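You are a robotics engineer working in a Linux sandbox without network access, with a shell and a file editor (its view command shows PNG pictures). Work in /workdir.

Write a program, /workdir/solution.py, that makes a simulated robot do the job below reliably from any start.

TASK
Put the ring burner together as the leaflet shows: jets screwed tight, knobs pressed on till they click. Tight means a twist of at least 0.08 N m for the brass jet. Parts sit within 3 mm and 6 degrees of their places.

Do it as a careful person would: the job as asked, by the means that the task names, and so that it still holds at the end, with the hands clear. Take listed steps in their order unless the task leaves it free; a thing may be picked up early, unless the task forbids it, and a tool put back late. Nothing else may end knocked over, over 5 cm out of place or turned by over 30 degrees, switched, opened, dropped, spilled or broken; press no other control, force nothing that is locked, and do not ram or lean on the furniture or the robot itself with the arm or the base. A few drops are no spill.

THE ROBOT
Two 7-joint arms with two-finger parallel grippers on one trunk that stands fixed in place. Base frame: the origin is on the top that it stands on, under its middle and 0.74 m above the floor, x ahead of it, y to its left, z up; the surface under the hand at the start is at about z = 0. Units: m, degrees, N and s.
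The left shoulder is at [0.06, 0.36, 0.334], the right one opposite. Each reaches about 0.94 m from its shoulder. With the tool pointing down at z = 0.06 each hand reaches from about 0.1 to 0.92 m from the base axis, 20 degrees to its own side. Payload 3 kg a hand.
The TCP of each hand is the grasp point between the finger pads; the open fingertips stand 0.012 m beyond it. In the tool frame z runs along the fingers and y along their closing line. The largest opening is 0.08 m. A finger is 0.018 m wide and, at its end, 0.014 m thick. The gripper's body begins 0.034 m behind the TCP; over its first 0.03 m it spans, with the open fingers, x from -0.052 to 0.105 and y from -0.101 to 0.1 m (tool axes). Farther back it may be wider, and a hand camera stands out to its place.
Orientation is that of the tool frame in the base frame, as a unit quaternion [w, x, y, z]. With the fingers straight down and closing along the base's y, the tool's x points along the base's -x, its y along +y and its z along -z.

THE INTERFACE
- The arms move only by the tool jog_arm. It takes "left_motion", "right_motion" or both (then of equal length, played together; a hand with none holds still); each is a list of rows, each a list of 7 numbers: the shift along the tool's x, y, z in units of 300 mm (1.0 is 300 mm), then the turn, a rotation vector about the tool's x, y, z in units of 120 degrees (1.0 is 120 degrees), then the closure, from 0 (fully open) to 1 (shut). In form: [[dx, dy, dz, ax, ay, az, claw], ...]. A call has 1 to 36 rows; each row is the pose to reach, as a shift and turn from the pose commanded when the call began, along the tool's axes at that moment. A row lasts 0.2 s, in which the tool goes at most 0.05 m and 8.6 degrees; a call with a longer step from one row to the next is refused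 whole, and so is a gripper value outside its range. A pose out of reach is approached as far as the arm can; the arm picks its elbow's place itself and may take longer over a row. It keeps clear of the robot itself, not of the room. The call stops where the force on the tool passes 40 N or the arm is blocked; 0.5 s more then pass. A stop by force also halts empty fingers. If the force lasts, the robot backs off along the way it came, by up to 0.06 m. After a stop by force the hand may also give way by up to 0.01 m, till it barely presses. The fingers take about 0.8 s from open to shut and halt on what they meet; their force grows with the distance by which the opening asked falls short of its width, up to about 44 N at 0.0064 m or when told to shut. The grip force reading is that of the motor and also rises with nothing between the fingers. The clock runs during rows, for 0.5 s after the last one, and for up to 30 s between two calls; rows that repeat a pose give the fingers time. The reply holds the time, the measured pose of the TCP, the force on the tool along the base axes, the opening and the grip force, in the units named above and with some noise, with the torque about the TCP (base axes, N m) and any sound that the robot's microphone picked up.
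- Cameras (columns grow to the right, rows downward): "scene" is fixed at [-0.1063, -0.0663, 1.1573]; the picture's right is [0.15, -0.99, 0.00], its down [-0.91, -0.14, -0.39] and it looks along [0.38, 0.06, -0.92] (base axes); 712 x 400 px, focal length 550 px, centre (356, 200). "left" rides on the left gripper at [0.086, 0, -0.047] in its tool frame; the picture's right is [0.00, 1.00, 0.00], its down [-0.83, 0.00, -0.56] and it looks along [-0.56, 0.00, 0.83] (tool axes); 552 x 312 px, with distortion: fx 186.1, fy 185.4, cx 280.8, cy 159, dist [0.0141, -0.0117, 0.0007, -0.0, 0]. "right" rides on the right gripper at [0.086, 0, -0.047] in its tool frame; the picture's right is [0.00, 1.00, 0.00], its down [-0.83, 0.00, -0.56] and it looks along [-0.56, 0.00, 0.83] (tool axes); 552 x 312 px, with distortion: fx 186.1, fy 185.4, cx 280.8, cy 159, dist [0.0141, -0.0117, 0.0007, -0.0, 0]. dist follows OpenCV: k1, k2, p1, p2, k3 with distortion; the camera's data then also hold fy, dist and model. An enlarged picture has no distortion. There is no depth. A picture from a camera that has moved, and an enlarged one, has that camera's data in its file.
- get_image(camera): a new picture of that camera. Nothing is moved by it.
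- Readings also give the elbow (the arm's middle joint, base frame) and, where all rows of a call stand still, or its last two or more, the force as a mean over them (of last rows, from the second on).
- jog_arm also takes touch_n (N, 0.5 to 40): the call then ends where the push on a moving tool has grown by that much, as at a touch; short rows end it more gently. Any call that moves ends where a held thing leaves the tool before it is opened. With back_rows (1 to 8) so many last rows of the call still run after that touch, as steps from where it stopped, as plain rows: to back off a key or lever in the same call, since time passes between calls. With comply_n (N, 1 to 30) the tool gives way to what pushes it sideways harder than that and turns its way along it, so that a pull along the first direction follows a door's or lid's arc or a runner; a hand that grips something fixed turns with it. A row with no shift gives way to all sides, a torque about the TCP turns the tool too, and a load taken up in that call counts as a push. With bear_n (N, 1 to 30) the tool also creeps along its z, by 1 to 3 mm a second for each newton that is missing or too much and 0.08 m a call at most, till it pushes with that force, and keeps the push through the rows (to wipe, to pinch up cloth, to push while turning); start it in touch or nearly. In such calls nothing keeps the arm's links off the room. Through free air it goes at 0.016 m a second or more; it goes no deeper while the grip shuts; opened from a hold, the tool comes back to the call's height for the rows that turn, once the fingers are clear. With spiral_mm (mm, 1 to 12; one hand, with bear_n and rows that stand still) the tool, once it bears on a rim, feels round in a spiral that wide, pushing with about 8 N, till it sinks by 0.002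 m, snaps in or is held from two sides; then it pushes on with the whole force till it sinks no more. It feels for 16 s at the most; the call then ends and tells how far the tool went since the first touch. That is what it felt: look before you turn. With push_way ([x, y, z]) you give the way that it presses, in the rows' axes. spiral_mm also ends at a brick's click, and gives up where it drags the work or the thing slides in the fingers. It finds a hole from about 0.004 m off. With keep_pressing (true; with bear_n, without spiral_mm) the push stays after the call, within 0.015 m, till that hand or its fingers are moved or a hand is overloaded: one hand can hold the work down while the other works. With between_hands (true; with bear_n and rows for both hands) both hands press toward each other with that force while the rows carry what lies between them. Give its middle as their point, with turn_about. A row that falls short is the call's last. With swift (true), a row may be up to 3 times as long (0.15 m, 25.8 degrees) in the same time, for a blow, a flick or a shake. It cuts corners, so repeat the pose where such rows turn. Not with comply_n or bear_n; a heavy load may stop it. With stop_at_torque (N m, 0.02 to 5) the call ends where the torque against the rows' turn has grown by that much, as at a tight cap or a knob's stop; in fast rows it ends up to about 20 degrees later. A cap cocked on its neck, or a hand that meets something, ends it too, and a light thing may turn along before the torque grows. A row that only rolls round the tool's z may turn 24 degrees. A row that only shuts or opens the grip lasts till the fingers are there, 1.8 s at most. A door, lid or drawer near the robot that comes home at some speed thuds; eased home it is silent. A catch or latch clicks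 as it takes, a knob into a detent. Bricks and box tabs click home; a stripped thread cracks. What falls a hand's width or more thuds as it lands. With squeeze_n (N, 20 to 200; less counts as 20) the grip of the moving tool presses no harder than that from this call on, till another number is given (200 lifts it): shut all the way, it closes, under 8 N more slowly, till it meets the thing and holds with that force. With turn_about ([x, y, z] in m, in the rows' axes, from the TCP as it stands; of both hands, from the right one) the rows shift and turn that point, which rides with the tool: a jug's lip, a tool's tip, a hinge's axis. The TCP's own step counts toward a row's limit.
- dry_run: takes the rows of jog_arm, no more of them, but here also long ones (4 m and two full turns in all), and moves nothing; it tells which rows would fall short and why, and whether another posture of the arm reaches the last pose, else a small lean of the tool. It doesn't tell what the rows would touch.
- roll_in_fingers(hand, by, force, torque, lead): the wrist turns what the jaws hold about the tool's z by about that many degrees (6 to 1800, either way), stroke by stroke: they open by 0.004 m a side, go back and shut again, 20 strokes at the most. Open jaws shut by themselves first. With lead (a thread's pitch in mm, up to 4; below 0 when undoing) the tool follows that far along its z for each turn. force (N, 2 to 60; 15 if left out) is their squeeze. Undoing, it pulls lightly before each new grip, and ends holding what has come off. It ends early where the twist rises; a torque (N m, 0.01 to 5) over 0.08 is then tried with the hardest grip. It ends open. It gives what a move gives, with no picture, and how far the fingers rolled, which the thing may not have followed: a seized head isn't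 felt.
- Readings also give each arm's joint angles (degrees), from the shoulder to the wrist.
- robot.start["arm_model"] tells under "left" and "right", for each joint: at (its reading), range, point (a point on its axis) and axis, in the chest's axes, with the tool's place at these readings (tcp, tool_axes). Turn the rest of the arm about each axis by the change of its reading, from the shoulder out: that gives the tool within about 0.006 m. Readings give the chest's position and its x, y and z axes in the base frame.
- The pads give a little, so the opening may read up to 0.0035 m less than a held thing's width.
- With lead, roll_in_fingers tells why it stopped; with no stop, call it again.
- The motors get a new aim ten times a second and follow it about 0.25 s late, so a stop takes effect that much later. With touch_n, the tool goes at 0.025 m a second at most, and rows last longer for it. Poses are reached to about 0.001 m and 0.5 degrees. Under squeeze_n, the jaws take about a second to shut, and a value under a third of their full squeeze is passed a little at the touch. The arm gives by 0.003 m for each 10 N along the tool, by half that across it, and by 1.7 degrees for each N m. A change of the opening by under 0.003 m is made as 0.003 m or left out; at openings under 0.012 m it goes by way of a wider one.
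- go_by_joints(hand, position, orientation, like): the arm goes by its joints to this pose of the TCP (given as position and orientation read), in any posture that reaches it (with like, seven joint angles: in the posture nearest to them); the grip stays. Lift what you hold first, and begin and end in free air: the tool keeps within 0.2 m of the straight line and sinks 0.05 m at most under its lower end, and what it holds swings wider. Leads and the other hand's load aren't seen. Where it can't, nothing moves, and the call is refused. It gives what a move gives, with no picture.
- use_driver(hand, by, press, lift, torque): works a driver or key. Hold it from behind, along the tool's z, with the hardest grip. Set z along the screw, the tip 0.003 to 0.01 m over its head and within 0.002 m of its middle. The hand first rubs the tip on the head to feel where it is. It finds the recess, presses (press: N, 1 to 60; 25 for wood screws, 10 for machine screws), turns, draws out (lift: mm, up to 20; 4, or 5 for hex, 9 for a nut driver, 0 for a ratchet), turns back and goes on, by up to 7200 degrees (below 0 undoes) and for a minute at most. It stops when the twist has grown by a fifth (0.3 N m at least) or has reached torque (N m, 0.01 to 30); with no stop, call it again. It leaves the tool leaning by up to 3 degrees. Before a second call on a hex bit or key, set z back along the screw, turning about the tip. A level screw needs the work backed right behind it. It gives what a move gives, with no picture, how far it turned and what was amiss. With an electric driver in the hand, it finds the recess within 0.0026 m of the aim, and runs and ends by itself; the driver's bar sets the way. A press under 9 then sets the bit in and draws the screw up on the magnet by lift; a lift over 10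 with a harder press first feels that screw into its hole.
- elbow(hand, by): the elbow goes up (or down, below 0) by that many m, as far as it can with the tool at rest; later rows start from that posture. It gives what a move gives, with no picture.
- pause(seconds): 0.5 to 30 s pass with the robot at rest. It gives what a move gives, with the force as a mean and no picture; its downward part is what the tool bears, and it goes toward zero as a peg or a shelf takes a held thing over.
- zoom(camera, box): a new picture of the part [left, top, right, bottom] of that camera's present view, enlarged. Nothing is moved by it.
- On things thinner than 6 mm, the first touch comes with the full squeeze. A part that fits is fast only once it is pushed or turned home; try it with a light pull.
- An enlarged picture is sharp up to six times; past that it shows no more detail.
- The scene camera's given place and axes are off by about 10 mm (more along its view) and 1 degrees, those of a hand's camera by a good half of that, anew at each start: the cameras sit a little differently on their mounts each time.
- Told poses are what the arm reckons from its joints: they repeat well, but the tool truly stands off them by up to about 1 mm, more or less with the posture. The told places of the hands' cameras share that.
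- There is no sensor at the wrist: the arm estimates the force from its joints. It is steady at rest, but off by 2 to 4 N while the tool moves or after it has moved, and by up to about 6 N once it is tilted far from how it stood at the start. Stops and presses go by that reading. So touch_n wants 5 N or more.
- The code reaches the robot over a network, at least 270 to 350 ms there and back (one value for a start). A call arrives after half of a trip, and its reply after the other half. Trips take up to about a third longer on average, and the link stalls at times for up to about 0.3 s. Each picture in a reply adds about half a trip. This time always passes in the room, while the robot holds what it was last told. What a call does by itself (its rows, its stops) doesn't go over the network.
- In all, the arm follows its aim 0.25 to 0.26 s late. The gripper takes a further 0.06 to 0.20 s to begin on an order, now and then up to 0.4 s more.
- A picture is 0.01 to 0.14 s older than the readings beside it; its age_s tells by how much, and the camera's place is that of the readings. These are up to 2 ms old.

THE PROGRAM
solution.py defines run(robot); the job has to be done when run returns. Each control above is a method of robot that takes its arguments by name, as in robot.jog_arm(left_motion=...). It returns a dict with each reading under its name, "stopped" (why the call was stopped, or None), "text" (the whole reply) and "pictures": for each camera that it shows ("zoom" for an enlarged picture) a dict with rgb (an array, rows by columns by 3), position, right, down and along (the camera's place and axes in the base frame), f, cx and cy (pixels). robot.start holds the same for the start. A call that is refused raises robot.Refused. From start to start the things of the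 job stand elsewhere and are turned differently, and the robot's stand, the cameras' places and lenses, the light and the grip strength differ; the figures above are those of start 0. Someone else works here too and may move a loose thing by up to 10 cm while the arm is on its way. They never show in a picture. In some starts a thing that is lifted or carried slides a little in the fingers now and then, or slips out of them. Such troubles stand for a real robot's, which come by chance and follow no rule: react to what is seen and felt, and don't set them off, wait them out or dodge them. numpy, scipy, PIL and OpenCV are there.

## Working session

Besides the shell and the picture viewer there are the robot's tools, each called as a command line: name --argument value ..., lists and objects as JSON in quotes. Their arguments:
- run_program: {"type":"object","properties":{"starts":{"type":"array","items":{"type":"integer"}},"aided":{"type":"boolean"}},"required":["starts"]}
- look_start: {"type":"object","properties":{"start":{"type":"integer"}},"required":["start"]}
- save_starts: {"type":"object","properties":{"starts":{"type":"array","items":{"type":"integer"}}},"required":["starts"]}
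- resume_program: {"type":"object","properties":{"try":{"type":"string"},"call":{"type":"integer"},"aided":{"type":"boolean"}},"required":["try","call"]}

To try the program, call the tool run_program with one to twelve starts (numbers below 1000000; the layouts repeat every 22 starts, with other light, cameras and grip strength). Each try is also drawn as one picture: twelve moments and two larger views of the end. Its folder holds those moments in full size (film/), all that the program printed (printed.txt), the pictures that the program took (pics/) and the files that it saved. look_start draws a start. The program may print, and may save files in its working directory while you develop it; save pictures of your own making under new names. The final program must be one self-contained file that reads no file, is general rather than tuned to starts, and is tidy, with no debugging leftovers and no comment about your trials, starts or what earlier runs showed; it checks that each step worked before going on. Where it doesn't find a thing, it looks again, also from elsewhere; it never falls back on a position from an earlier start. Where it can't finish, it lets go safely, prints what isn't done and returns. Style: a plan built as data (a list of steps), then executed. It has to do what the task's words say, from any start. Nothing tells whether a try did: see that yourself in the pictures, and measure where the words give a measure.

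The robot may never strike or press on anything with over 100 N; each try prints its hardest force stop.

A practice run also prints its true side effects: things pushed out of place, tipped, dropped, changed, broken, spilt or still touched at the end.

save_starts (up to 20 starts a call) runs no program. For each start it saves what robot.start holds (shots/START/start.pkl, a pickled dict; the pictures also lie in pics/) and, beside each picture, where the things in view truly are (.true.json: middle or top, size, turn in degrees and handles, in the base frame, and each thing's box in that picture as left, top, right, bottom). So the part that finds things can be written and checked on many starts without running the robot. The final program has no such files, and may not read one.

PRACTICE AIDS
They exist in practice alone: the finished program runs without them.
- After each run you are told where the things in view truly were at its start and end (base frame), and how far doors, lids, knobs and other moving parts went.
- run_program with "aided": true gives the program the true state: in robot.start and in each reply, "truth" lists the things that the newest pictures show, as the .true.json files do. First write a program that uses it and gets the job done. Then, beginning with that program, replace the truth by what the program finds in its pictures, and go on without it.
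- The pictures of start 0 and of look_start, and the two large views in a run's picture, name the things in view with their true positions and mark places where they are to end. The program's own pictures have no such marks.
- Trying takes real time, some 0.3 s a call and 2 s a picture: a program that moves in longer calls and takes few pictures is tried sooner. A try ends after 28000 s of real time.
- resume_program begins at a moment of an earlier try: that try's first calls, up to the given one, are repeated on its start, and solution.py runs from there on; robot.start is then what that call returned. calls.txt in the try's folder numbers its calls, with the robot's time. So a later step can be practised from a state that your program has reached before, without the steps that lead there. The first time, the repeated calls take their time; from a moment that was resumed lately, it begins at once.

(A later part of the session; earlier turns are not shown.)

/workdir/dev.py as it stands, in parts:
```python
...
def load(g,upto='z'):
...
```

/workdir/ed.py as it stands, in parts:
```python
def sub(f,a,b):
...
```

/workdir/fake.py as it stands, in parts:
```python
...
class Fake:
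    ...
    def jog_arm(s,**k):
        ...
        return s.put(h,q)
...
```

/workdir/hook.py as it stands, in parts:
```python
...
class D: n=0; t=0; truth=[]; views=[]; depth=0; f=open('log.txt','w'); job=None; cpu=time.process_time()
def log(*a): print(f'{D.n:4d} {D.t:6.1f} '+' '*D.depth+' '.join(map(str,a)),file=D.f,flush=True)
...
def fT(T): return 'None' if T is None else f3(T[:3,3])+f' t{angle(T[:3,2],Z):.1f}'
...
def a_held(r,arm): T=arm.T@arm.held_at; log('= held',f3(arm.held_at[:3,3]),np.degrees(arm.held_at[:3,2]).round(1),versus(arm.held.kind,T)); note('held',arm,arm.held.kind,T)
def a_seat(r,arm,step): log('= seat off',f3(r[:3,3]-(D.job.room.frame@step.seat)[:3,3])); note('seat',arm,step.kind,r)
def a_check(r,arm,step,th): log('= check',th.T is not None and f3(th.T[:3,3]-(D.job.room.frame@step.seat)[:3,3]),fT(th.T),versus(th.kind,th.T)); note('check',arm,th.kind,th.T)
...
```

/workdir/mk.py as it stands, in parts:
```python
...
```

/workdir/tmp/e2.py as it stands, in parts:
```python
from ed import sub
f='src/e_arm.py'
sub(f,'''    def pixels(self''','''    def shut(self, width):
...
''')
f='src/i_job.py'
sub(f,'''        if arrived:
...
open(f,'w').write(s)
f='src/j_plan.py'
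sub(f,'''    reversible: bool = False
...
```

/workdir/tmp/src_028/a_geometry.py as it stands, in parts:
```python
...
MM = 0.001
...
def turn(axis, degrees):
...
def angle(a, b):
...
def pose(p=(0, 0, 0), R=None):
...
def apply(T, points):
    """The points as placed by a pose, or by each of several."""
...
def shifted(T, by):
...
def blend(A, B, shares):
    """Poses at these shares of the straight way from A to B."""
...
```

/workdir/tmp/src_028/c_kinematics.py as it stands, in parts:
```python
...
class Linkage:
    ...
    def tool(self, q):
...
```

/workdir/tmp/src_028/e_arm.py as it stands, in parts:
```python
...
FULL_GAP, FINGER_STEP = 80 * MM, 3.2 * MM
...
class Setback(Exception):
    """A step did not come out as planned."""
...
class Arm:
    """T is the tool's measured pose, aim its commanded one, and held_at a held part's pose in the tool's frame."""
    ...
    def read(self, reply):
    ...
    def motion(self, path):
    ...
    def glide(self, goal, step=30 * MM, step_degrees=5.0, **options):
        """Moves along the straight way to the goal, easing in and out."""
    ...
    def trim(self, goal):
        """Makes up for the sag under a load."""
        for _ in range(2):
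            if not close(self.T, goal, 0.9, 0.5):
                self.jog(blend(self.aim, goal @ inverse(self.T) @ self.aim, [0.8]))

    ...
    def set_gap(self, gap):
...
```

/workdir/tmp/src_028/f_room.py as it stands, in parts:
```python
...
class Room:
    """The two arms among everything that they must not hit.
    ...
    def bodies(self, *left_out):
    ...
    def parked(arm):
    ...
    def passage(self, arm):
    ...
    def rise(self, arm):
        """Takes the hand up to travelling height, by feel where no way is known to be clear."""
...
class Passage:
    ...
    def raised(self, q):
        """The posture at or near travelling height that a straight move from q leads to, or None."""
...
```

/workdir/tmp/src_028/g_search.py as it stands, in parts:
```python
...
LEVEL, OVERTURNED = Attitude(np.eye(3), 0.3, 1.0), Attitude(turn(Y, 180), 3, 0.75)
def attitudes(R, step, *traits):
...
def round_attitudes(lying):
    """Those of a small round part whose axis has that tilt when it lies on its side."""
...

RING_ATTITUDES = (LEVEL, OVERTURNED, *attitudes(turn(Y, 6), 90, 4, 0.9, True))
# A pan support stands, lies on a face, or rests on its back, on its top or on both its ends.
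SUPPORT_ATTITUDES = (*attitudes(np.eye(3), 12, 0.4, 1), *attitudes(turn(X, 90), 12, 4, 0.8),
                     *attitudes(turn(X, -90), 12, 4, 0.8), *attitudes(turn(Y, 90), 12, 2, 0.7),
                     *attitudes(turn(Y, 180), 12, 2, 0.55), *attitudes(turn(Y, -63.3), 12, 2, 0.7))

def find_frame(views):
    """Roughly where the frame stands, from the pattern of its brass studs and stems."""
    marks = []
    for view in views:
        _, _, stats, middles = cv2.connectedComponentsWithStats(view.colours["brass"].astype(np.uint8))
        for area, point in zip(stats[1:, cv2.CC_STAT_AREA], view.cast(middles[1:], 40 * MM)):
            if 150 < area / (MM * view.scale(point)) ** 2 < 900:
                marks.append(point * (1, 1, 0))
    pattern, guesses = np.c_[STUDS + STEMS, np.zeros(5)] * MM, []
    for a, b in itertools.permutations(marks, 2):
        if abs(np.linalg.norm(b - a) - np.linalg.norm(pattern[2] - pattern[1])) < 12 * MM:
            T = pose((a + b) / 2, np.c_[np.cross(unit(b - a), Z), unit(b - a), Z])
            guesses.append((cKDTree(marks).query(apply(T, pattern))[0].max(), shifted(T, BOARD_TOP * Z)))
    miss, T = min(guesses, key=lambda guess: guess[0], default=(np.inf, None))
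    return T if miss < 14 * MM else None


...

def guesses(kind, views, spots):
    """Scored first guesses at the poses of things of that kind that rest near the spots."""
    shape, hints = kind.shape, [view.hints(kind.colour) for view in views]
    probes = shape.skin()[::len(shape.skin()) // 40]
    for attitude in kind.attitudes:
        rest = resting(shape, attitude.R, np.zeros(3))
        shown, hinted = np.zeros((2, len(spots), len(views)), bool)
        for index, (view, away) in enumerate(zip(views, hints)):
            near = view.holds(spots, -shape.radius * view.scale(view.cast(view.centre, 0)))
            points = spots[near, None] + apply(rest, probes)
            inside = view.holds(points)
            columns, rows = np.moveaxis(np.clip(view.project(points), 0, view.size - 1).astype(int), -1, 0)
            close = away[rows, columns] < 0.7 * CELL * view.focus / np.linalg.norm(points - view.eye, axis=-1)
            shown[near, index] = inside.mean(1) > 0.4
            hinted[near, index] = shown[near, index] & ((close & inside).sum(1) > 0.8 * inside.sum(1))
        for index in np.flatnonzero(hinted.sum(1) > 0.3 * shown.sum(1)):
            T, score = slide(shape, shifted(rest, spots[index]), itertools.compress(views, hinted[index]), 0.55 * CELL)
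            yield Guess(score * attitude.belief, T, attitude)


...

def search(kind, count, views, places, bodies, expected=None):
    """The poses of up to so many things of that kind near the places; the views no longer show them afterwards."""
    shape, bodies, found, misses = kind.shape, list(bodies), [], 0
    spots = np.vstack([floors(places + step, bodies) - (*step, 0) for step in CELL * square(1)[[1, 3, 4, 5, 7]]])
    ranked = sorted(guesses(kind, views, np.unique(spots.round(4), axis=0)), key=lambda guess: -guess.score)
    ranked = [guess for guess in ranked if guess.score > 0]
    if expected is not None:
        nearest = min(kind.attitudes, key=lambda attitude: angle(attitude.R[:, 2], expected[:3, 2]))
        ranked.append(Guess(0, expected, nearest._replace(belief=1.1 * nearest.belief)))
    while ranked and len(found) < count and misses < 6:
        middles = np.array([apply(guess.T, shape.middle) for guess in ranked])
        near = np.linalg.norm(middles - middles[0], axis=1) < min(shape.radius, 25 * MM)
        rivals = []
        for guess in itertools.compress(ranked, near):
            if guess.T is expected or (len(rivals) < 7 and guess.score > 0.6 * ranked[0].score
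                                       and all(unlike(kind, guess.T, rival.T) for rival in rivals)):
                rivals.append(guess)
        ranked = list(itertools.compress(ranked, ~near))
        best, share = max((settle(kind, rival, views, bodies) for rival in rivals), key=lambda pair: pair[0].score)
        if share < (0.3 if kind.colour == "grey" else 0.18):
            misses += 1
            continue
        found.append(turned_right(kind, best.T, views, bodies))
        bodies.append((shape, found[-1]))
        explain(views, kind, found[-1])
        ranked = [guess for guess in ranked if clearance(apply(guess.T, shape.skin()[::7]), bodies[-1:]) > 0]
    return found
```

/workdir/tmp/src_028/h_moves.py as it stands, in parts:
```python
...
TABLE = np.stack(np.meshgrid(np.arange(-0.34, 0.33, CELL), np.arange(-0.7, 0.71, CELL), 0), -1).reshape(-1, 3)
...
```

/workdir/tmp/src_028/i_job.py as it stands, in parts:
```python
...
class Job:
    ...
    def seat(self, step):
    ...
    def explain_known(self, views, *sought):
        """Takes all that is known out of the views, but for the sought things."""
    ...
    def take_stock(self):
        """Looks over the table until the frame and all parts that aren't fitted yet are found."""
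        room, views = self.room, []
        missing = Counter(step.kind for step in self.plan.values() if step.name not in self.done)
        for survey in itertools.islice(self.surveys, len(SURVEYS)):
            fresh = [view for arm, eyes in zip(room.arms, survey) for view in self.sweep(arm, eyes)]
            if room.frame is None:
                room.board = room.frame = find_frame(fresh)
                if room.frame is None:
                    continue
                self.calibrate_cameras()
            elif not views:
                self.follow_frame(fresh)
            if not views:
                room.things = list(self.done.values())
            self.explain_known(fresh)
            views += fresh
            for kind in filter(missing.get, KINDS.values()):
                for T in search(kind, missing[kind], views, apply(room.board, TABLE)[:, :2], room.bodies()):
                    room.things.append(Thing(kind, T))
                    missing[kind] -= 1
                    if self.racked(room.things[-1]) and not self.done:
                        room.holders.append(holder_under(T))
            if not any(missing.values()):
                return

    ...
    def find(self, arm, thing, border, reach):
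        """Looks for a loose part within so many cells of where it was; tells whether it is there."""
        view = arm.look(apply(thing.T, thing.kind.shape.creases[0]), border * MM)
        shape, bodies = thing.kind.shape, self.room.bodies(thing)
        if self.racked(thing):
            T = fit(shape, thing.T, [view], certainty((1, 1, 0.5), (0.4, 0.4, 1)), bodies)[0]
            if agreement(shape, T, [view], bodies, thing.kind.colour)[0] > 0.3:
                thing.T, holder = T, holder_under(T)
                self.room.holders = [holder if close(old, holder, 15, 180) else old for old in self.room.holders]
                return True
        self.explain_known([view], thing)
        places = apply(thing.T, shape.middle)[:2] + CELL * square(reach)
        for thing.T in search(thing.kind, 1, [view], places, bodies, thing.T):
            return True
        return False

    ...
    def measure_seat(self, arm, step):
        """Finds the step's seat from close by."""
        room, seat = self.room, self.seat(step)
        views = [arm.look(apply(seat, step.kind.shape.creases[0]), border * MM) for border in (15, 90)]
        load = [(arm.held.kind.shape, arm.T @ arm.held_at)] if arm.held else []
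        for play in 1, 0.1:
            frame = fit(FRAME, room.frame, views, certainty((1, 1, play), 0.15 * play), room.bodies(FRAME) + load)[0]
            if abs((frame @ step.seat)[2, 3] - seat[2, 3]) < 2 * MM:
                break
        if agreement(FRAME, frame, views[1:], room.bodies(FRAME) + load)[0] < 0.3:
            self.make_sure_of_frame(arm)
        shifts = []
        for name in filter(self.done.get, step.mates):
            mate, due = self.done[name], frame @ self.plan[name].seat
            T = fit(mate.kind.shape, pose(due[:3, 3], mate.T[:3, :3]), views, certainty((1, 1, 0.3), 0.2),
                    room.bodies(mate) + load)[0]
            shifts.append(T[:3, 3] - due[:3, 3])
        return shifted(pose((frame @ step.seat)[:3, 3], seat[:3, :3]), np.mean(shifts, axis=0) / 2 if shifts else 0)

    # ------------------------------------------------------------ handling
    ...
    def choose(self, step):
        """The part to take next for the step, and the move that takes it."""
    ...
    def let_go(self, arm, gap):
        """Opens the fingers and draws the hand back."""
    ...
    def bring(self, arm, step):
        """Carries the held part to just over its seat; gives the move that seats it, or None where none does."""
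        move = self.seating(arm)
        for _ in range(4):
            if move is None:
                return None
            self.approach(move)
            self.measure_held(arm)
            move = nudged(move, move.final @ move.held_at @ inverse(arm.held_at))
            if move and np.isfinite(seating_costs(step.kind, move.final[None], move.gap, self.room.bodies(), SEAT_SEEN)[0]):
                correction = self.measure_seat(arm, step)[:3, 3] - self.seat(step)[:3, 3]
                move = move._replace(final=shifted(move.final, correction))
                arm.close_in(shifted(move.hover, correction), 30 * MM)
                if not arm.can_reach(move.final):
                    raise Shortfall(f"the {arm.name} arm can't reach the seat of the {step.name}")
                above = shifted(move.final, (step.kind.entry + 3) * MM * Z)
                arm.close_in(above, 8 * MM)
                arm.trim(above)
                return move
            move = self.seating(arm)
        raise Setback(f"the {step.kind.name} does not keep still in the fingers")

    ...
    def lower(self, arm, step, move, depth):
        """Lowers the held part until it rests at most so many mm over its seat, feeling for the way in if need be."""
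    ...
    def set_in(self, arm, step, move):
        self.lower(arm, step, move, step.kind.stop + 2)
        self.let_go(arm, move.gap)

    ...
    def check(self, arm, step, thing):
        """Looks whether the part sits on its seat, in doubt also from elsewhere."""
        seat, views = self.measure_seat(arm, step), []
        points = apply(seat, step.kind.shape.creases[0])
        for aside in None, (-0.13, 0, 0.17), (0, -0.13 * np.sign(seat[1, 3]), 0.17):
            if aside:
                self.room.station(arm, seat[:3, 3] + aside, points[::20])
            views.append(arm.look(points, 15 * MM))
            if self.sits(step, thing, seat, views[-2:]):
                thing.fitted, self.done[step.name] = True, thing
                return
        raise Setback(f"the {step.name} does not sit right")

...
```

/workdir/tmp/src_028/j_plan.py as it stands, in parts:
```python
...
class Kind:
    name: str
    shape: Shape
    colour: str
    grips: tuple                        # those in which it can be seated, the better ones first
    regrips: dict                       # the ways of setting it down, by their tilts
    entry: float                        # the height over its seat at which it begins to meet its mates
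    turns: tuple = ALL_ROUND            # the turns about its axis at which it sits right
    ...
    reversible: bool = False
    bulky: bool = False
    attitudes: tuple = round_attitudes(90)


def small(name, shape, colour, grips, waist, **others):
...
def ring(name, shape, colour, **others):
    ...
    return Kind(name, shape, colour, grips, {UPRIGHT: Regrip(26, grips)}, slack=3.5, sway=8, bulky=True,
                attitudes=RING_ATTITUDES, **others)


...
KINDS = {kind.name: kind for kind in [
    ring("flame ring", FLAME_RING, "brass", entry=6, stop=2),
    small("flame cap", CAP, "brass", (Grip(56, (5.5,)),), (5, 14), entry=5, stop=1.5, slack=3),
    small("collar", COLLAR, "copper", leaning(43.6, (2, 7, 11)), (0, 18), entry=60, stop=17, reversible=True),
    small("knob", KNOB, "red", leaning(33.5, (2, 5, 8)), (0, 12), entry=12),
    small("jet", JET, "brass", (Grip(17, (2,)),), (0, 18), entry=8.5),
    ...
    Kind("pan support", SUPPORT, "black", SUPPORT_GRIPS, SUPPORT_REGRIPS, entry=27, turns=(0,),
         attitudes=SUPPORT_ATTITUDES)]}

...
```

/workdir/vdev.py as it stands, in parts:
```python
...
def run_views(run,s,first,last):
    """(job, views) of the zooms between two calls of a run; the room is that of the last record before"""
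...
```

View /workdir/tmp/v1.png

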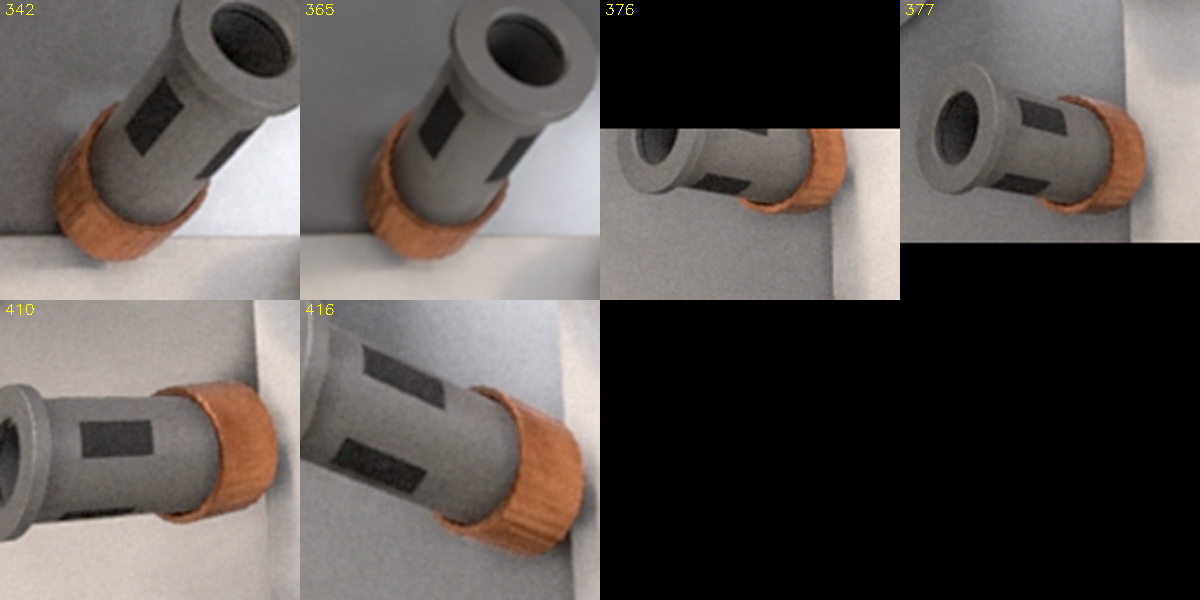

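View /workdir/tmp/v.png

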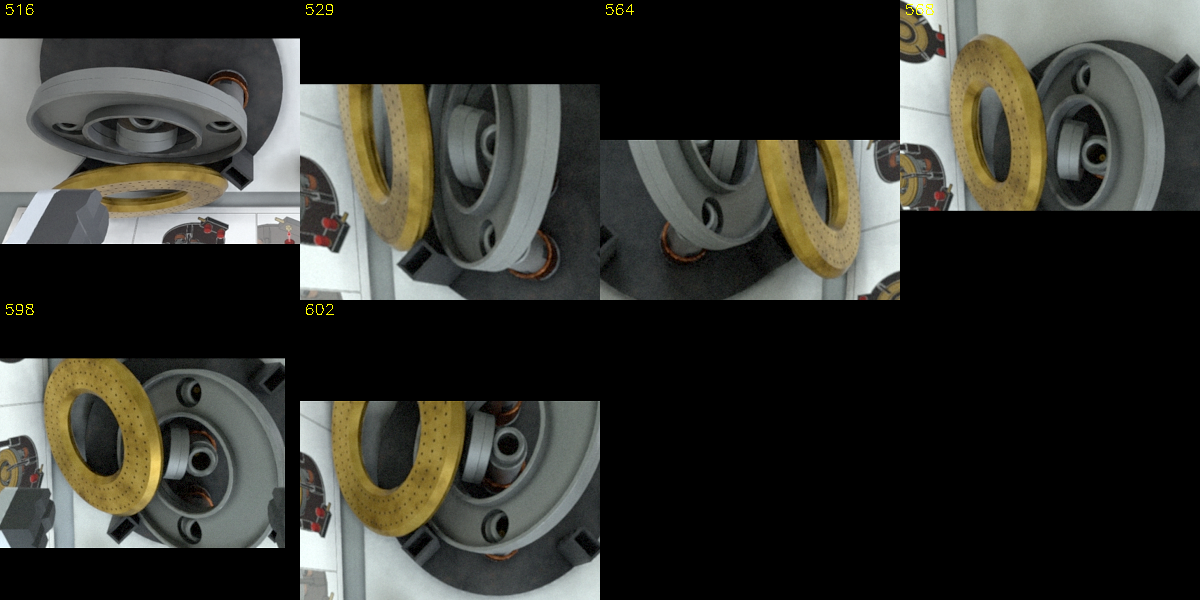

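```bash
cd /workdir; cat > tmp/t74.py <<'EOF'
import glob,re,pickle,numpy as np,collections,sys
N={'mixing tube':.062,'copper air collar':.043,'burner ring':.094,'centre burner cup':.094,'brass flame ring':.105,'brass flame cap':.106}
O=collections.defaultdict(list); rows=[]
for d in sorted(glob.glob('runs/02[2-9]_start*')+glob.glob('runs/03*_start*')):
    if int(d[5:8]) in (24,26,27) or (len(sys.argv)>1 and d[5:8] not in sys.argv): continue
    try: V=pickle.load(open(d+'/views.pkl','rb'))
    except: continue
    if 'put together' not in open(d+'/printed.txt').read(): continue
    last={}; fr=None
    for v in V:
        for t in v['truth']:
            if t['name']=='burner frame': fr=np.array(t['centre'][:2])
    fr=np.array([0.38 if abs(fr[0]-.3615)<.002 else fr[0]+.0183,fr[1]])
    for v in V:
        for t in v['truth']:
            if t['name'] in N and abs(t['centre'][2]-N[t['name']])<.002:
                o=np.array(t['centre'][:2])-fr; k=round(o[1]/.068); o[1]-=k*.068
                if np.hypot(*o)<.008: last[t['name'],k]=o*1000
    for (n,k),o in last.items(): O[n].append(o)
    L=open(d+'/log.txt').read(); m=re.search(r'> check flame cap.*?= seat off (\(.*?\)).*?= check (\(.*?\))',L,re.S); b=re.search(r'> bring flame cap.*?= held (\(.*?\)).*?(err \(.*?\)).*?= seat off (\(.*?\))',L,re.S)
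    rows.append((np.hypot(*last.get(('brass flame cap',0),[9,9])),d[5:],[np.round(last.get((n,0),[9,9])).astype(int).tolist() for n in('mixing tube','centre burner cup','brass flame cap')],'check',m and m[2],'seat',b and b[3],b and b[2]))
for n,o in O.items(): o=np.array(o); r=np.hypot(*o.T); print(n.ljust(20),len(o),'mean',o.mean(0).round(2),'sd',o.std(0).round(2),'r',np.sort(r)[::-1][:8].round(1))
for r in sorted(rows,reverse=True)[:22]: print(*r[1:])
EOF
python tmp/t74.py
```

```text
mixing tube          132 mean [ 0.38 -0.33] sd [0.53 0.52] r [1.4 1.4 1.4 1.4 1.4 1.4 1.4 1.4]
copper air collar    132 mean [ 0.29 -0.49] sd [0.71 0.63] r [2.2 2.2 2.2 2.  2.  2.  1.4 1.4]
centre burner cup    44 mean [ 0.59 -0.09] sd [0.75 0.82] r [2.2 2.  2.  2.  2.  1.4 1.4 1.4]
burner ring          44 mean [ 0.59 -0.55] sd [0.58 0.69] r [2.  2.  2.  1.4 1.4 1.4 1.4 1.4]
brass flame ring     44 mean [ 0.8  -0.48] sd [0.73 0.54] r [2.2 2.2 2.2 2.2 2.  2.  2.  1.4]
brass flame cap      44 mean [ 0.7  -0.05] sd [0.76 1.13] r [3.2 2.8 2.2 2.2 2.2 2.2 2.2 2.2]
022_start43 [[1, -1], [2, 0], [3, -1]] check (2.5 -1.8 0.2) seat (1.2 -0.7 -0.5) err (0.2 -0.4 1.3)
028_start111 [[0, 1], [1, 1], [2, 2]] check (1.0 1.6 0.0) seat (-0.2 1.1 -0.4) err (-1.0 0.5 0.5)
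028_start106 [[1, -1], [1, -1], [1, -2]] check (0.7 -2.9 0.2) seat (0.5 -1.9 -0.4) err (-0.0 -0.8 0.7)
023_start77 [[1, -1], [1, -1], [1, -2]] check (2.0 -1.4 0.3) seat (1.5 -0.5 -0.4) err (0.4 0.5 0.9)
023_start75 [[1, -1], [1, 1], [1, 2]] check (1.0 1.0 0.7) seat (0.7 -0.7 0.3) err (0.0 -0.9 1.1)
023_start71 [[1, 0], [2, 0], [2, 1]] check (1.6 0.4 0.1) seat (0.8 -0.6 -0.5) err (-0.4 -0.9 0.6)
022_start44 [[1, 0], [1, 1], [2, 1]] check (0.8 2.1 0.2) seat (-0.1 1.4 -0.1) err (-0.6 0.3 1.1)
022_start30 [[0, -1], [1, -1], [1, -2]] check (0.3 -1.6 0.0) seat (-0.1 -0.4 -0.2) err (-1.0 -0.4 1.0)
028_start131 [[0, -1], [0, 1], [0, 2]] check (-0.1 1.1 0.2) seat (-0.6 0.1 -0.2) err (-0.4 1.2 0.6)
025_start84 [[0, -1], [0, -2], [0, -2]] check (0.1 -2.4 -0.1) seat (-0.2 -1.4 -0.3) err (0.7 -0.8 0.8)
025_start43 [[1, 0], [1, 0], [2, 0]] check (1.7 1.1 0.3) seat (0.3 0.5 -0.3) err (0.0 0.0 0.8)
023_start79 [[1, 0], [0, 1], [0, 2]] check (0.6 1.1 0.3) seat (-0.3 -0.4 -0.1) err (0.5 -1.4 0.9)
028_start121 [[1, 0], [2, -1], [1, -1]] check (1.5 -1.9 0.1) seat (1.2 -1.2 0.0) err (1.1 -1.3 1.2)
025_start99 [[1, -1], [1, -1], [1, -1]] check (0.8 -1.3 0.2) seat (0.6 -0.8 0.1) err (1.0 -0.4 1.7)
025_start82 [[1, -1], [1, 0], [1, 1]] check (1.0 0.4 0.1) seat (0.5 -0.5 -0.4) err (0.2 -0.6 0.8)
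025_start68 [[1, 0], [1, -1], [1, -1]] check (1.8 -0.7 0.3) seat (1.3 0.2 -0.3) err (1.1 1.1 1.3)
023_start85 [[1, 0], [0, -1], [1, -1]] check (0.7 -0.3 0.0) seat (0.5 0.5 -0.2) err (0.6 0.6 1.1)
022_start55 [[1, 0], [1, 0], [1, -1]] check (0.9 -2.2 0.3) seat (0.4 -1.5 -0.5) err (0.3 -0.8 0.7)
022_start47 [[1, 0], [1, 1], [1, 1]] check (0.6 1.1 -0.2) seat (-0.0 0.2 -0.7) err (-0.3 -0.3 1.0)
022_start33 [[0, -1], [0, -1], [1, -1]] check (0.5 -0.3 0.2) seat (-0.4 0.2 -0.6) err (-0.7 0.7 1.2)
028_start102 [[1, 0], [1, 1], [1, 1]] check (0.8 1.0 -0.4) seat (0.1 0.2 -0.4) err (-0.3 0.1 0.4)
023_start80 [[1, 0], [1, 0], [1, 1]] check (-1.2 0.1 -0.1) seat (-1.2 -0.7 -0.5) err (-2.2 -1.2 0.7)
```

```bash
cd /workdir; W=150 ./sec 028 111 "flame cap" 45 | cut -c1-150; cat > tmp/t75.py <<'EOF'
import glob,re,pickle,numpy as np,collections,sys
np.set_printoptions(precision=2,suppress=True)
for name in 'flame cap','cup','flame ring','burner ring','middle tube':
  A=[]
  for d in sorted(glob.glob('runs/02[2358]_start*')):
    V=pickle.load(open(d+'/views.pkl','rb')); L=open(d+'/log.txt').read()
    m=list(re.finditer(r'(\d+)\s+\S+\s+> lower '+name+r'\n(.*?)> let_go.*?> check '+name+r'.*?(\d+)\s+\S+\s+= check',L,re.S))
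    if not m: continue
    m=m[-1]; n=int(m[1]); P=np.array(re.findall(r' \(([-\d. ]+)\) t',m[2])[-1].split(),float)
    held=[v for v in V if v['tag']=='held' and v['n']<=n][-1]; seat=[v for v in V if v['tag']=='seat' and v['n']<=n][-1]
    chk=[v for v in V if v['tag']=='check' and v['n']==int(m[3])][-1]; seat2=[v for v in V if v['tag']=='seat' and v['n']<=int(m[3])][-1]
    if chk['pose'] is None: continue
    pred=P+(held['pose'][:3,3]-held['T'][:3,3])*1000-seat['pose'][:3,3]*1000
    got=(chk['pose'][:3,3]-seat['pose'][:3,3])*1000; R=held['T'][:3,:3]
    A.append(np.r_[pred[:2],got[:2],((got-pred)@R)[:2],(seat2['pose'][:2,3]-seat['pose'][:2,3])*1000])
  A=np.array(A); print(name,len(A),'pred, got, got-pred in tool axes, seat2-seat\n mean',A.mean(0),'\n sd  ',A.std(0),'corr',np.corrcoef(A[:,:2].ravel(),A[:,2:4].ravel())[0,1].round(2))
EOF
python tmp/t75.py
```

```text
461 1210.0 > fit_part flame cap
461 1210.0 = plan none
461 1210.0 = plan right cost 3.7 final (491.7 56.7 27.4) tilt -0 gap 66 q [44, 30, 0, 116, 0, 33, 29]
462 1215.3 . jog_ r 1 (446.0 -152.3 184.3) t3 F [-1, -2, 0] g48.5 
463 1216.6 . jog_ r 1 (446.0 -152.4 184.1) t3 F [-1, -2, 0] g66.5 
464 1219.5 . go_b r (492.0 56.5 182.2) t0 F [0, -2, -1] g66.5 q42,20,2,116,-1,44,30 off2 
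465 1222.0 . jog_ r 8 (491.8 56.4 82.4) t0 F [0, -1, 2] g66.5 
466 1222.0 = spot (489.1 55.6 10.7) t0.0 err (-0.8 0.6 0.5) true tilt 0
466 1222.0 > grasp
467 1226.9 . jog_ r 1 (489.0 55.7 83.8) t0 F [0, 0, 0] g66.5 
469 1230.6 . jog_ r 12 {'touch_n': 10} (489.3 55.6 28.3) t0 F [-2, -2, 0] g66.5 
470 1233.1 . jog_ r 5 (489.4 55.5 28.0) t0 F [-2, -1, 1] g54.9 
471 1235.2 . jog_ r 6 (489.2 56.0 63.9) t0 F [-2, -1, -2] g54.9 
472 1237.5 . jog_ r 7 (487.9 55.5 187.2) t0 F [-1, -1, -3] g54.9 
472 1237.5 > bring flame cap
473 1240.0 . go_b r (380.2 -134.8 187.5) t0 F [-2, -1, 0] g54.9 q34,-12,1,157,1,35,-26 off1 
474 1243.2 . jog_ r 10 {'touch_n': 12} (380.2 -134.6 141.7) t0 F [-1, -2, -1] g54.9 
475 1243.2 = held (0.1 0.2 17.0) [ -0.3 -0.1 -57.3] err (-1.0 0.5 0.5) true tilt 0
477 1243.2 = frame share 0.59/290
477 1243.2 = seat off (-0.2 1.1 -0.4)
478 1249.0 . jog_ r 1 {'touch_n': 12} (380.3 -133.8 141.2) t0 F [-1, -3, -2] g54.9 
480 1251.2 . jog_ r 5 {'touch_n': 12} (380.3 -133.7 122.8) t0 F [-1, 0, 0] g54.9 
480 1251.2 > lower flame cap
481 1254.1 . jog_ r 10 {'bear_n': 10, 'push_way': [0.01, 0.0, 1.0]} (380.9 -133.1 115.0) t0 F [-5, 0, 7] g54.9 
481 1254.1 > let_go
482 1256.9 . jog_ r 1 (381.0 -133.0 114.9) t0 F [-3, 0, -1] g58.8 
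483 1258.6 . jog_ r 4 (380.2 -133.8 132.8) t0 F [0, 0, -2] g58.8 
484 1260.5 . jog_ r 5 (380.7 -133.3 177.1) t0 F [0, 0, -3] g58.8 
484 1260.5 > check flame cap
486 1260.5 = frame share 0.58/372
486 1260.5 = seat off (-0.3 0.6 -0.2)
487 1260.5 = check (1.0 1.6 0.0) (381.1 -133.0 97.7) t0.4 err (-0.8 0.1 0.5) true tilt 0
487 1260.5 < cpu fit_part 9
flame cap 46 pred, got, got-pred in tool axes, seat2-seat
 mean [ 0.39 -0.12  0.46 -0.02 -0.42 -0.06  0.05 -0.08] 
 sd   [0.34 0.48 0.38 0.84 0.3  0.24 0.3  0.27] corr 0.83
cup 47 pred, got, got-pred in tool axes, seat2-seat
 mean [ 0.44 -0.01  0.55  0.08  0.17 -0.08  0.04  0.02] 
 sd   [0.28 0.7  0.39 0.52 0.35 0.27 0.24 0.36] corr 0.83
flame ring 46 pred, got, got-pred in tool axes, seat2-seat
 mean [0.94 0.22 0.51 0.09 0.15 0.43 0.02 0.48] 
 sd   [0.41 0.53 0.39 0.39 0.47 0.44 0.53 0.55] corr 0.6
burner ring 47 pred, got, got-pred in tool axes, seat2-seat
 mean [ 0.06 -0.2   0.15 -0.12  0.23 -0.09  0.04  0.14] 
 sd   [0.58 0.74 0.42 0.67 0.74 0.42 0.31 0.36] corr 0.53
middle tube 48 pred, got, got-pred in tool axes, seat2-seat
 mean [ 0.34  0.11  0.35  0.24 -0.05  0.02  0.06  0.05] 
 sd   [0.31 0.64 0.26 0.44 0.62 0.33 0.23 0.17] corr 0.36
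```

```bash
cd /workdir; cat > tmp/e3.py <<'EOF'
from ed import sub
f='src/i_job.py'
sub(f,'''        """Finds the step's seat from close by."""''','''        """Finds the step's seat from close by, and how far its mates lie off their own seats."""''')
sub(f,'''        return shifted(pose((frame @ step.seat)[:3, 3], seat[:3, :3]), np.mean(shifts, axis=0) / 2 if shifts else 0)
''','''        return pose((frame @ step.seat)[:3, 3], seat[:3, :3]), np.mean(shifts or [np.zeros(3)], axis=0)
''')
sub(f,'''                correction = self.measure_seat(arm, step)[:3, 3] - self.seat(step)[:3, 3]
''','''                seat, astray = self.measure_seat(arm, step)
                correction = (seat - self.seat(step))[:3, 3]
''')
sub(f,'''shifted(move.hover, correction), 30''','''shifted(move.hover, correction + astray / 2), 30''')
sub(f,'''above = shifted(move.final, (step.kind.entry + 3) * MM * Z)''','''above = shifted(move.final, astray / 2 + (step.kind.entry + 3) * MM * Z)''')
sub(f,'''        self.lower(arm, step, move, step.kind.stop + 2)
        self.let_go''','''        """Lowers the part; one that rests on others is slid to the middle, lest their play add up."""
        self.lower(arm, step, move, step.kind.stop + 2)
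        if step.mates:
            arm.trim(pose((*move.final[:2, 3], arm.T[2, 3]), arm.T[:3, :3]))
        self.let_go''')
sub(f,'''seat, views = self.measure_seat(arm, step), []''','''seat, views = self.measure_seat(arm, step)[0], []''')
sub(f,'''        """Makes up for the sag under a load."""''' if 0 else '''            self.explain_known(fresh)
            views += fresh
            for kind in filter(missing.get, KINDS.values()):
                for T in search(kind, missing[kind], views, apply(room.board, TABLE)[:, :2], room.bodies()):
''','''            self.explain_known(fresh)
            sought = [(kind, kind.attitudes) for kind in KINDS.values()]
            sought += [(kind, kind.odd_attitudes) for kind in KINDS.values() if views]
            views += fresh
            for kind, rests in (pair for pair in sought if missing[pair[0]]):
                for T in search(kind, rests, missing[kind], views, apply(room.board, TABLE)[:, :2], room.bodies()):
''')
sub(f,'''search(thing.kind, 1, [view], places''','''search(thing.kind, thing.kind.attitudes, 1, [view], places''')
f='src/e_arm.py'
sub(f,'''        """Makes up for the sag under a load."""''','''        """Makes up for what the tool is off the goal, as under a load."""''')
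f='src/g_search.py'
sub(f,'''def guesses(kind, views, spots):''','''def guesses(kind, rests, views, spots):''')
sub(f,'''    for attitude in kind.attitudes:
''','''    for attitude in rests:
''')
sub(f,'''def search(kind, count, views, places, bodies, expected=None):
    """The poses of up to so many things of that kind near the places; the views no longer show them afterwards."""''','''def search(kind, rests, count, views, places, bodies, expected=None):
    """The poses of up to so many things of that kind in such rests near the places; the views lose sight of them."""''')
sub(f,'''guesses(kind, views, np.unique''','''guesses(kind, rests, views, np.unique''')
sub(f,'''min(kind.attitudes, key=''','''min(kind.attitudes + kind.odd_attitudes, key=''')
sub(f,'''RING_ATTITUDES = (LEVEL,''','''def propped(tilts, step, play):
    """Odd attitudes, which a dropped part may take on or in another one."""
    return tuple(attitude for tilt in tilts for attitude in attitudes(turn(Y, tilt), step, play, 0.8, True))


RING_ATTITUDES = (LEVEL,''')
f='src/j_plan.py'
sub(f,'''    attitudes: tuple = round_attitudes(90)
''','''    attitudes: tuple = round_attitudes(90)
    odd_attitudes: tuple = propped((62, 76, 112, 128, 144, 160), 24, 8)
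''')
sub(f,'''attitudes=RING_ATTITUDES, **others)''','''attitudes=RING_ATTITUDES, odd_attitudes=propped(range(12, 37, 6), 20, 4), **others)''')
sub(f,'''attitudes=SUPPORT_ATTITUDES)''','''attitudes=SUPPORT_ATTITUDES, odd_attitudes=ODD_SUPPORT_ATTITUDES)''')
f='src/g_search.py'
sub(f,'''

def find_frame(''','''ODD_SUPPORT_ATTITUDES = tuple(attitude for side in (90, -90) for axis in (X, Y, -X, -Y) for tilt in (15, 32)
                              for attitude in attitudes(turn(axis, tilt) @ turn(X, side), 18, 8, 0.6, True))


def find_frame(''')
sub('hook.py','''def a_seat(r,arm,step): log(''','''def a_seat(r,arm,step): r=r[0]; log(''')
EOF
PYTHONPATH=. python tmp/e3.py; export OMP_NUM_THREADS=1 OPENBLAS_NUM_THREADS=1; cat > tmp/t76.py <<'EOF'
exec(open('/workdir/vdev.py').read())
run,s,a,b=sys.argv[1],*map(int,sys.argv[2:6-1]); job,V=run_views(run,s,a,b); room=job.room
fitted=[t for t in room.things if t.fitted]
for th in fitted:
    st=min((st for st in job.plan.values() if st.kind is th.kind and st.name not in job.done),key=lambda st:np.linalg.norm(job.seat(st)[:3,3]-th.T[:3,3])); job.done[st.name]=th
rounds=iter([V[i:i+12] for i in range(0,len(V),12)]); job.sweep=lambda arm,eyes: next(rounds,[]); job.follow_frame=lambda v: False
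_s=search
def search(kind,rests,*a):
    t=time.time(); r=_s(kind,rests,*a); print(kind.name,len(rests),len(a[1]),[((apply(T,kind.shape.middle)*1000).round().tolist(),round(angle(T[:3,2],Z))) for T in r],f'{time.time()-t:.0f}s',flush=True); return r
job.take_stock(); pickle.dump([(t.kind.name,t.T,t.fitted) for t in room.things],open(f'/workdir/tmp/things_{run}_{s}.pkl','wb'))
if len(sys.argv)>5:
    for a in room.arms: a.q=Room.parked(a); a.T=a.aim=a.links.tool(a.q)
    step=job.plan[sys.argv[5]]; t=time.time(); m,th=job.choose(step); print(th.kind.name,m.arm.name,m.cost,m.final[:3,3],m.final[:3,2],m.gap,time.time()-t)
EOF
python tmp/t76.py 028 109 332 440 "left tube" > tmp/o1 2>&1 & python tmp/t76.py 028 99 501 604 "flame ring" > tmp/o2 2>&1; wait; cat tmp/o1 tmp/o2
```

```text
flame ring 6 24 [([436.0, -445.0, 18.0], 0)] 3s
flame cap 42 24 [([375.0, 108.0, 20.0], 0)] 12s
collar 42 24 [([198.0, 161.0, 19.0], 0), ([205.0, 341.0, 19.0], 0), ([166.0, 245.0, 22.0], 90)] 12s
knob 42 24 [([158.0, -184.0, 10.0], 0), ([181.0, -386.0, 19.0], 44)] 6s
burner ring 6 24 [([431.0, 251.0, 20.0], 1)] 3s
tube 42 24 [] 30s
cup 42 24 [([294.0, 106.0, 19.0], 0)] 17s
pan support 180 24 [([269.0, -494.0, 56.0], 0), ([271.0, -398.0, 55.0], 0), ([269.0, -350.0, 56.0], 0), ([272.0, -446.0, 56.0], 0)] 28s
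tube 42 48 [] 29s
tube 90 48 [([165.0, 254.0, 32.0], 149)] 38s
tube right 112.14263964944806 [0.1716 0.2503 0.0294] [-0.3693  0.3511 -0.8605] 0.046 9.213600635528564
flame ring 6 24 [] 1s
flame cap 42 24 [([491.0, -44.0, 20.0], 0)] 9s
knob 42 24 [([169.0, -272.0, 10.0], 0), ([173.0, -457.0, 11.0], 0)] 6s
pan support 180 24 [([270.0, -596.0, 56.0], 1), ([270.0, -643.0, 56.0], 0), ([270.0, -548.0, 56.0], 0), ([270.0, -499.0, 56.0], 0)] 23s
flame ring 6 48 [] 2s
flame ring 90 48 [] 36s
flame ring 6 72 [] 6s
flame ring 90 72 [] 49s
flame ring 6 0 [] 0s
flame cap 42 0 [] 0s
knob 42 0 [] 0s
pan support 180 0 [] 0s
flame ring 6 0 [] 0s
flame cap 42 0 [] 0s
knob 42 0 [] 0s
pan support 180 0 [] 0s
flame ring 6 0 [] 0s
flame cap 42 0 [] 0s
knob 42 0 [] 0s
pan support 180 0 [] 0s
Traceback (most recent call last):
  File "/workdir/tmp/t76.py", line 13, in <module>
    step=job.plan[sys.argv[5]]; t=time.time(); m,th=job.choose(step); print(th.kind.name,m.arm.name,m.cost,m.final[:3,3],m.final[:3,2],m.gap,time.time()-t)
                                                    ~~~~~~~~~~^^^^^^
  File "/workdir/src/i_job.py", line 239, in choose
    raise Loss(f"no {step.kind.name} was found")
Loss: no flame ring was found
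```

```bash
cd /workdir; cat > drops.py <<'EOF'
RNG=np.random.default_rng(); D.carry=False; _lift=Job.lift; _swing=Arm.swing
def dropped(arm):
    kind=arm.held.kind; arm.held=None; arm.set_gap(0); log('DROPPED',kind.name,fT(arm.T)); raise Setback(f'test drop {kind.name}')
def lift(self,arm):
    r=RNG.random()/(0.2 if arm.held.kind.name=='jet' else 0.36); D.carry=0.78<r<1
    if r>0.78: return _lift(self,arm)
    arm.glide(shifted(arm.aim, 35 * MM * Z), 10 * MM); q=self.room.passage(arm).raised(arm.q)
    if q is None: return self.room.rise(arm)
    m=arm.motion(blend(arm.aim,arm.links.tool(q),(1-np.cos(np.pi*np.arange(1,8)/7))/2)); rows=m[arm.name+'_motion']
    for row in rows[RNG.integers(0,6):]: row[6]=max(0,1-(arm.gap+4*MM)/FULL_GAP)
    arm.read(arm.robot.jog_arm(**m)); dropped(arm)
def swing_(arm,q,halvings=3):
    if D.carry and arm.held:
        D.carry=False; _swing(arm,arm.q+(q-arm.q)*RNG.uniform(0.15,1)); held,arm.held=arm.held,None; arm.set_gap(arm.gap+4*MM); arm.held=held; dropped(arm)
    return _swing(arm,q,halvings)
Job.lift=lift; Arm.swing=swing_
EOF
python mk.py "LIMIT=6500; CACHE=False; GO_ON=False" "$(cat drops.py)"; rm -rf tmp/src_029; cp -r src tmp/src_029
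```

```text
built 186050
```

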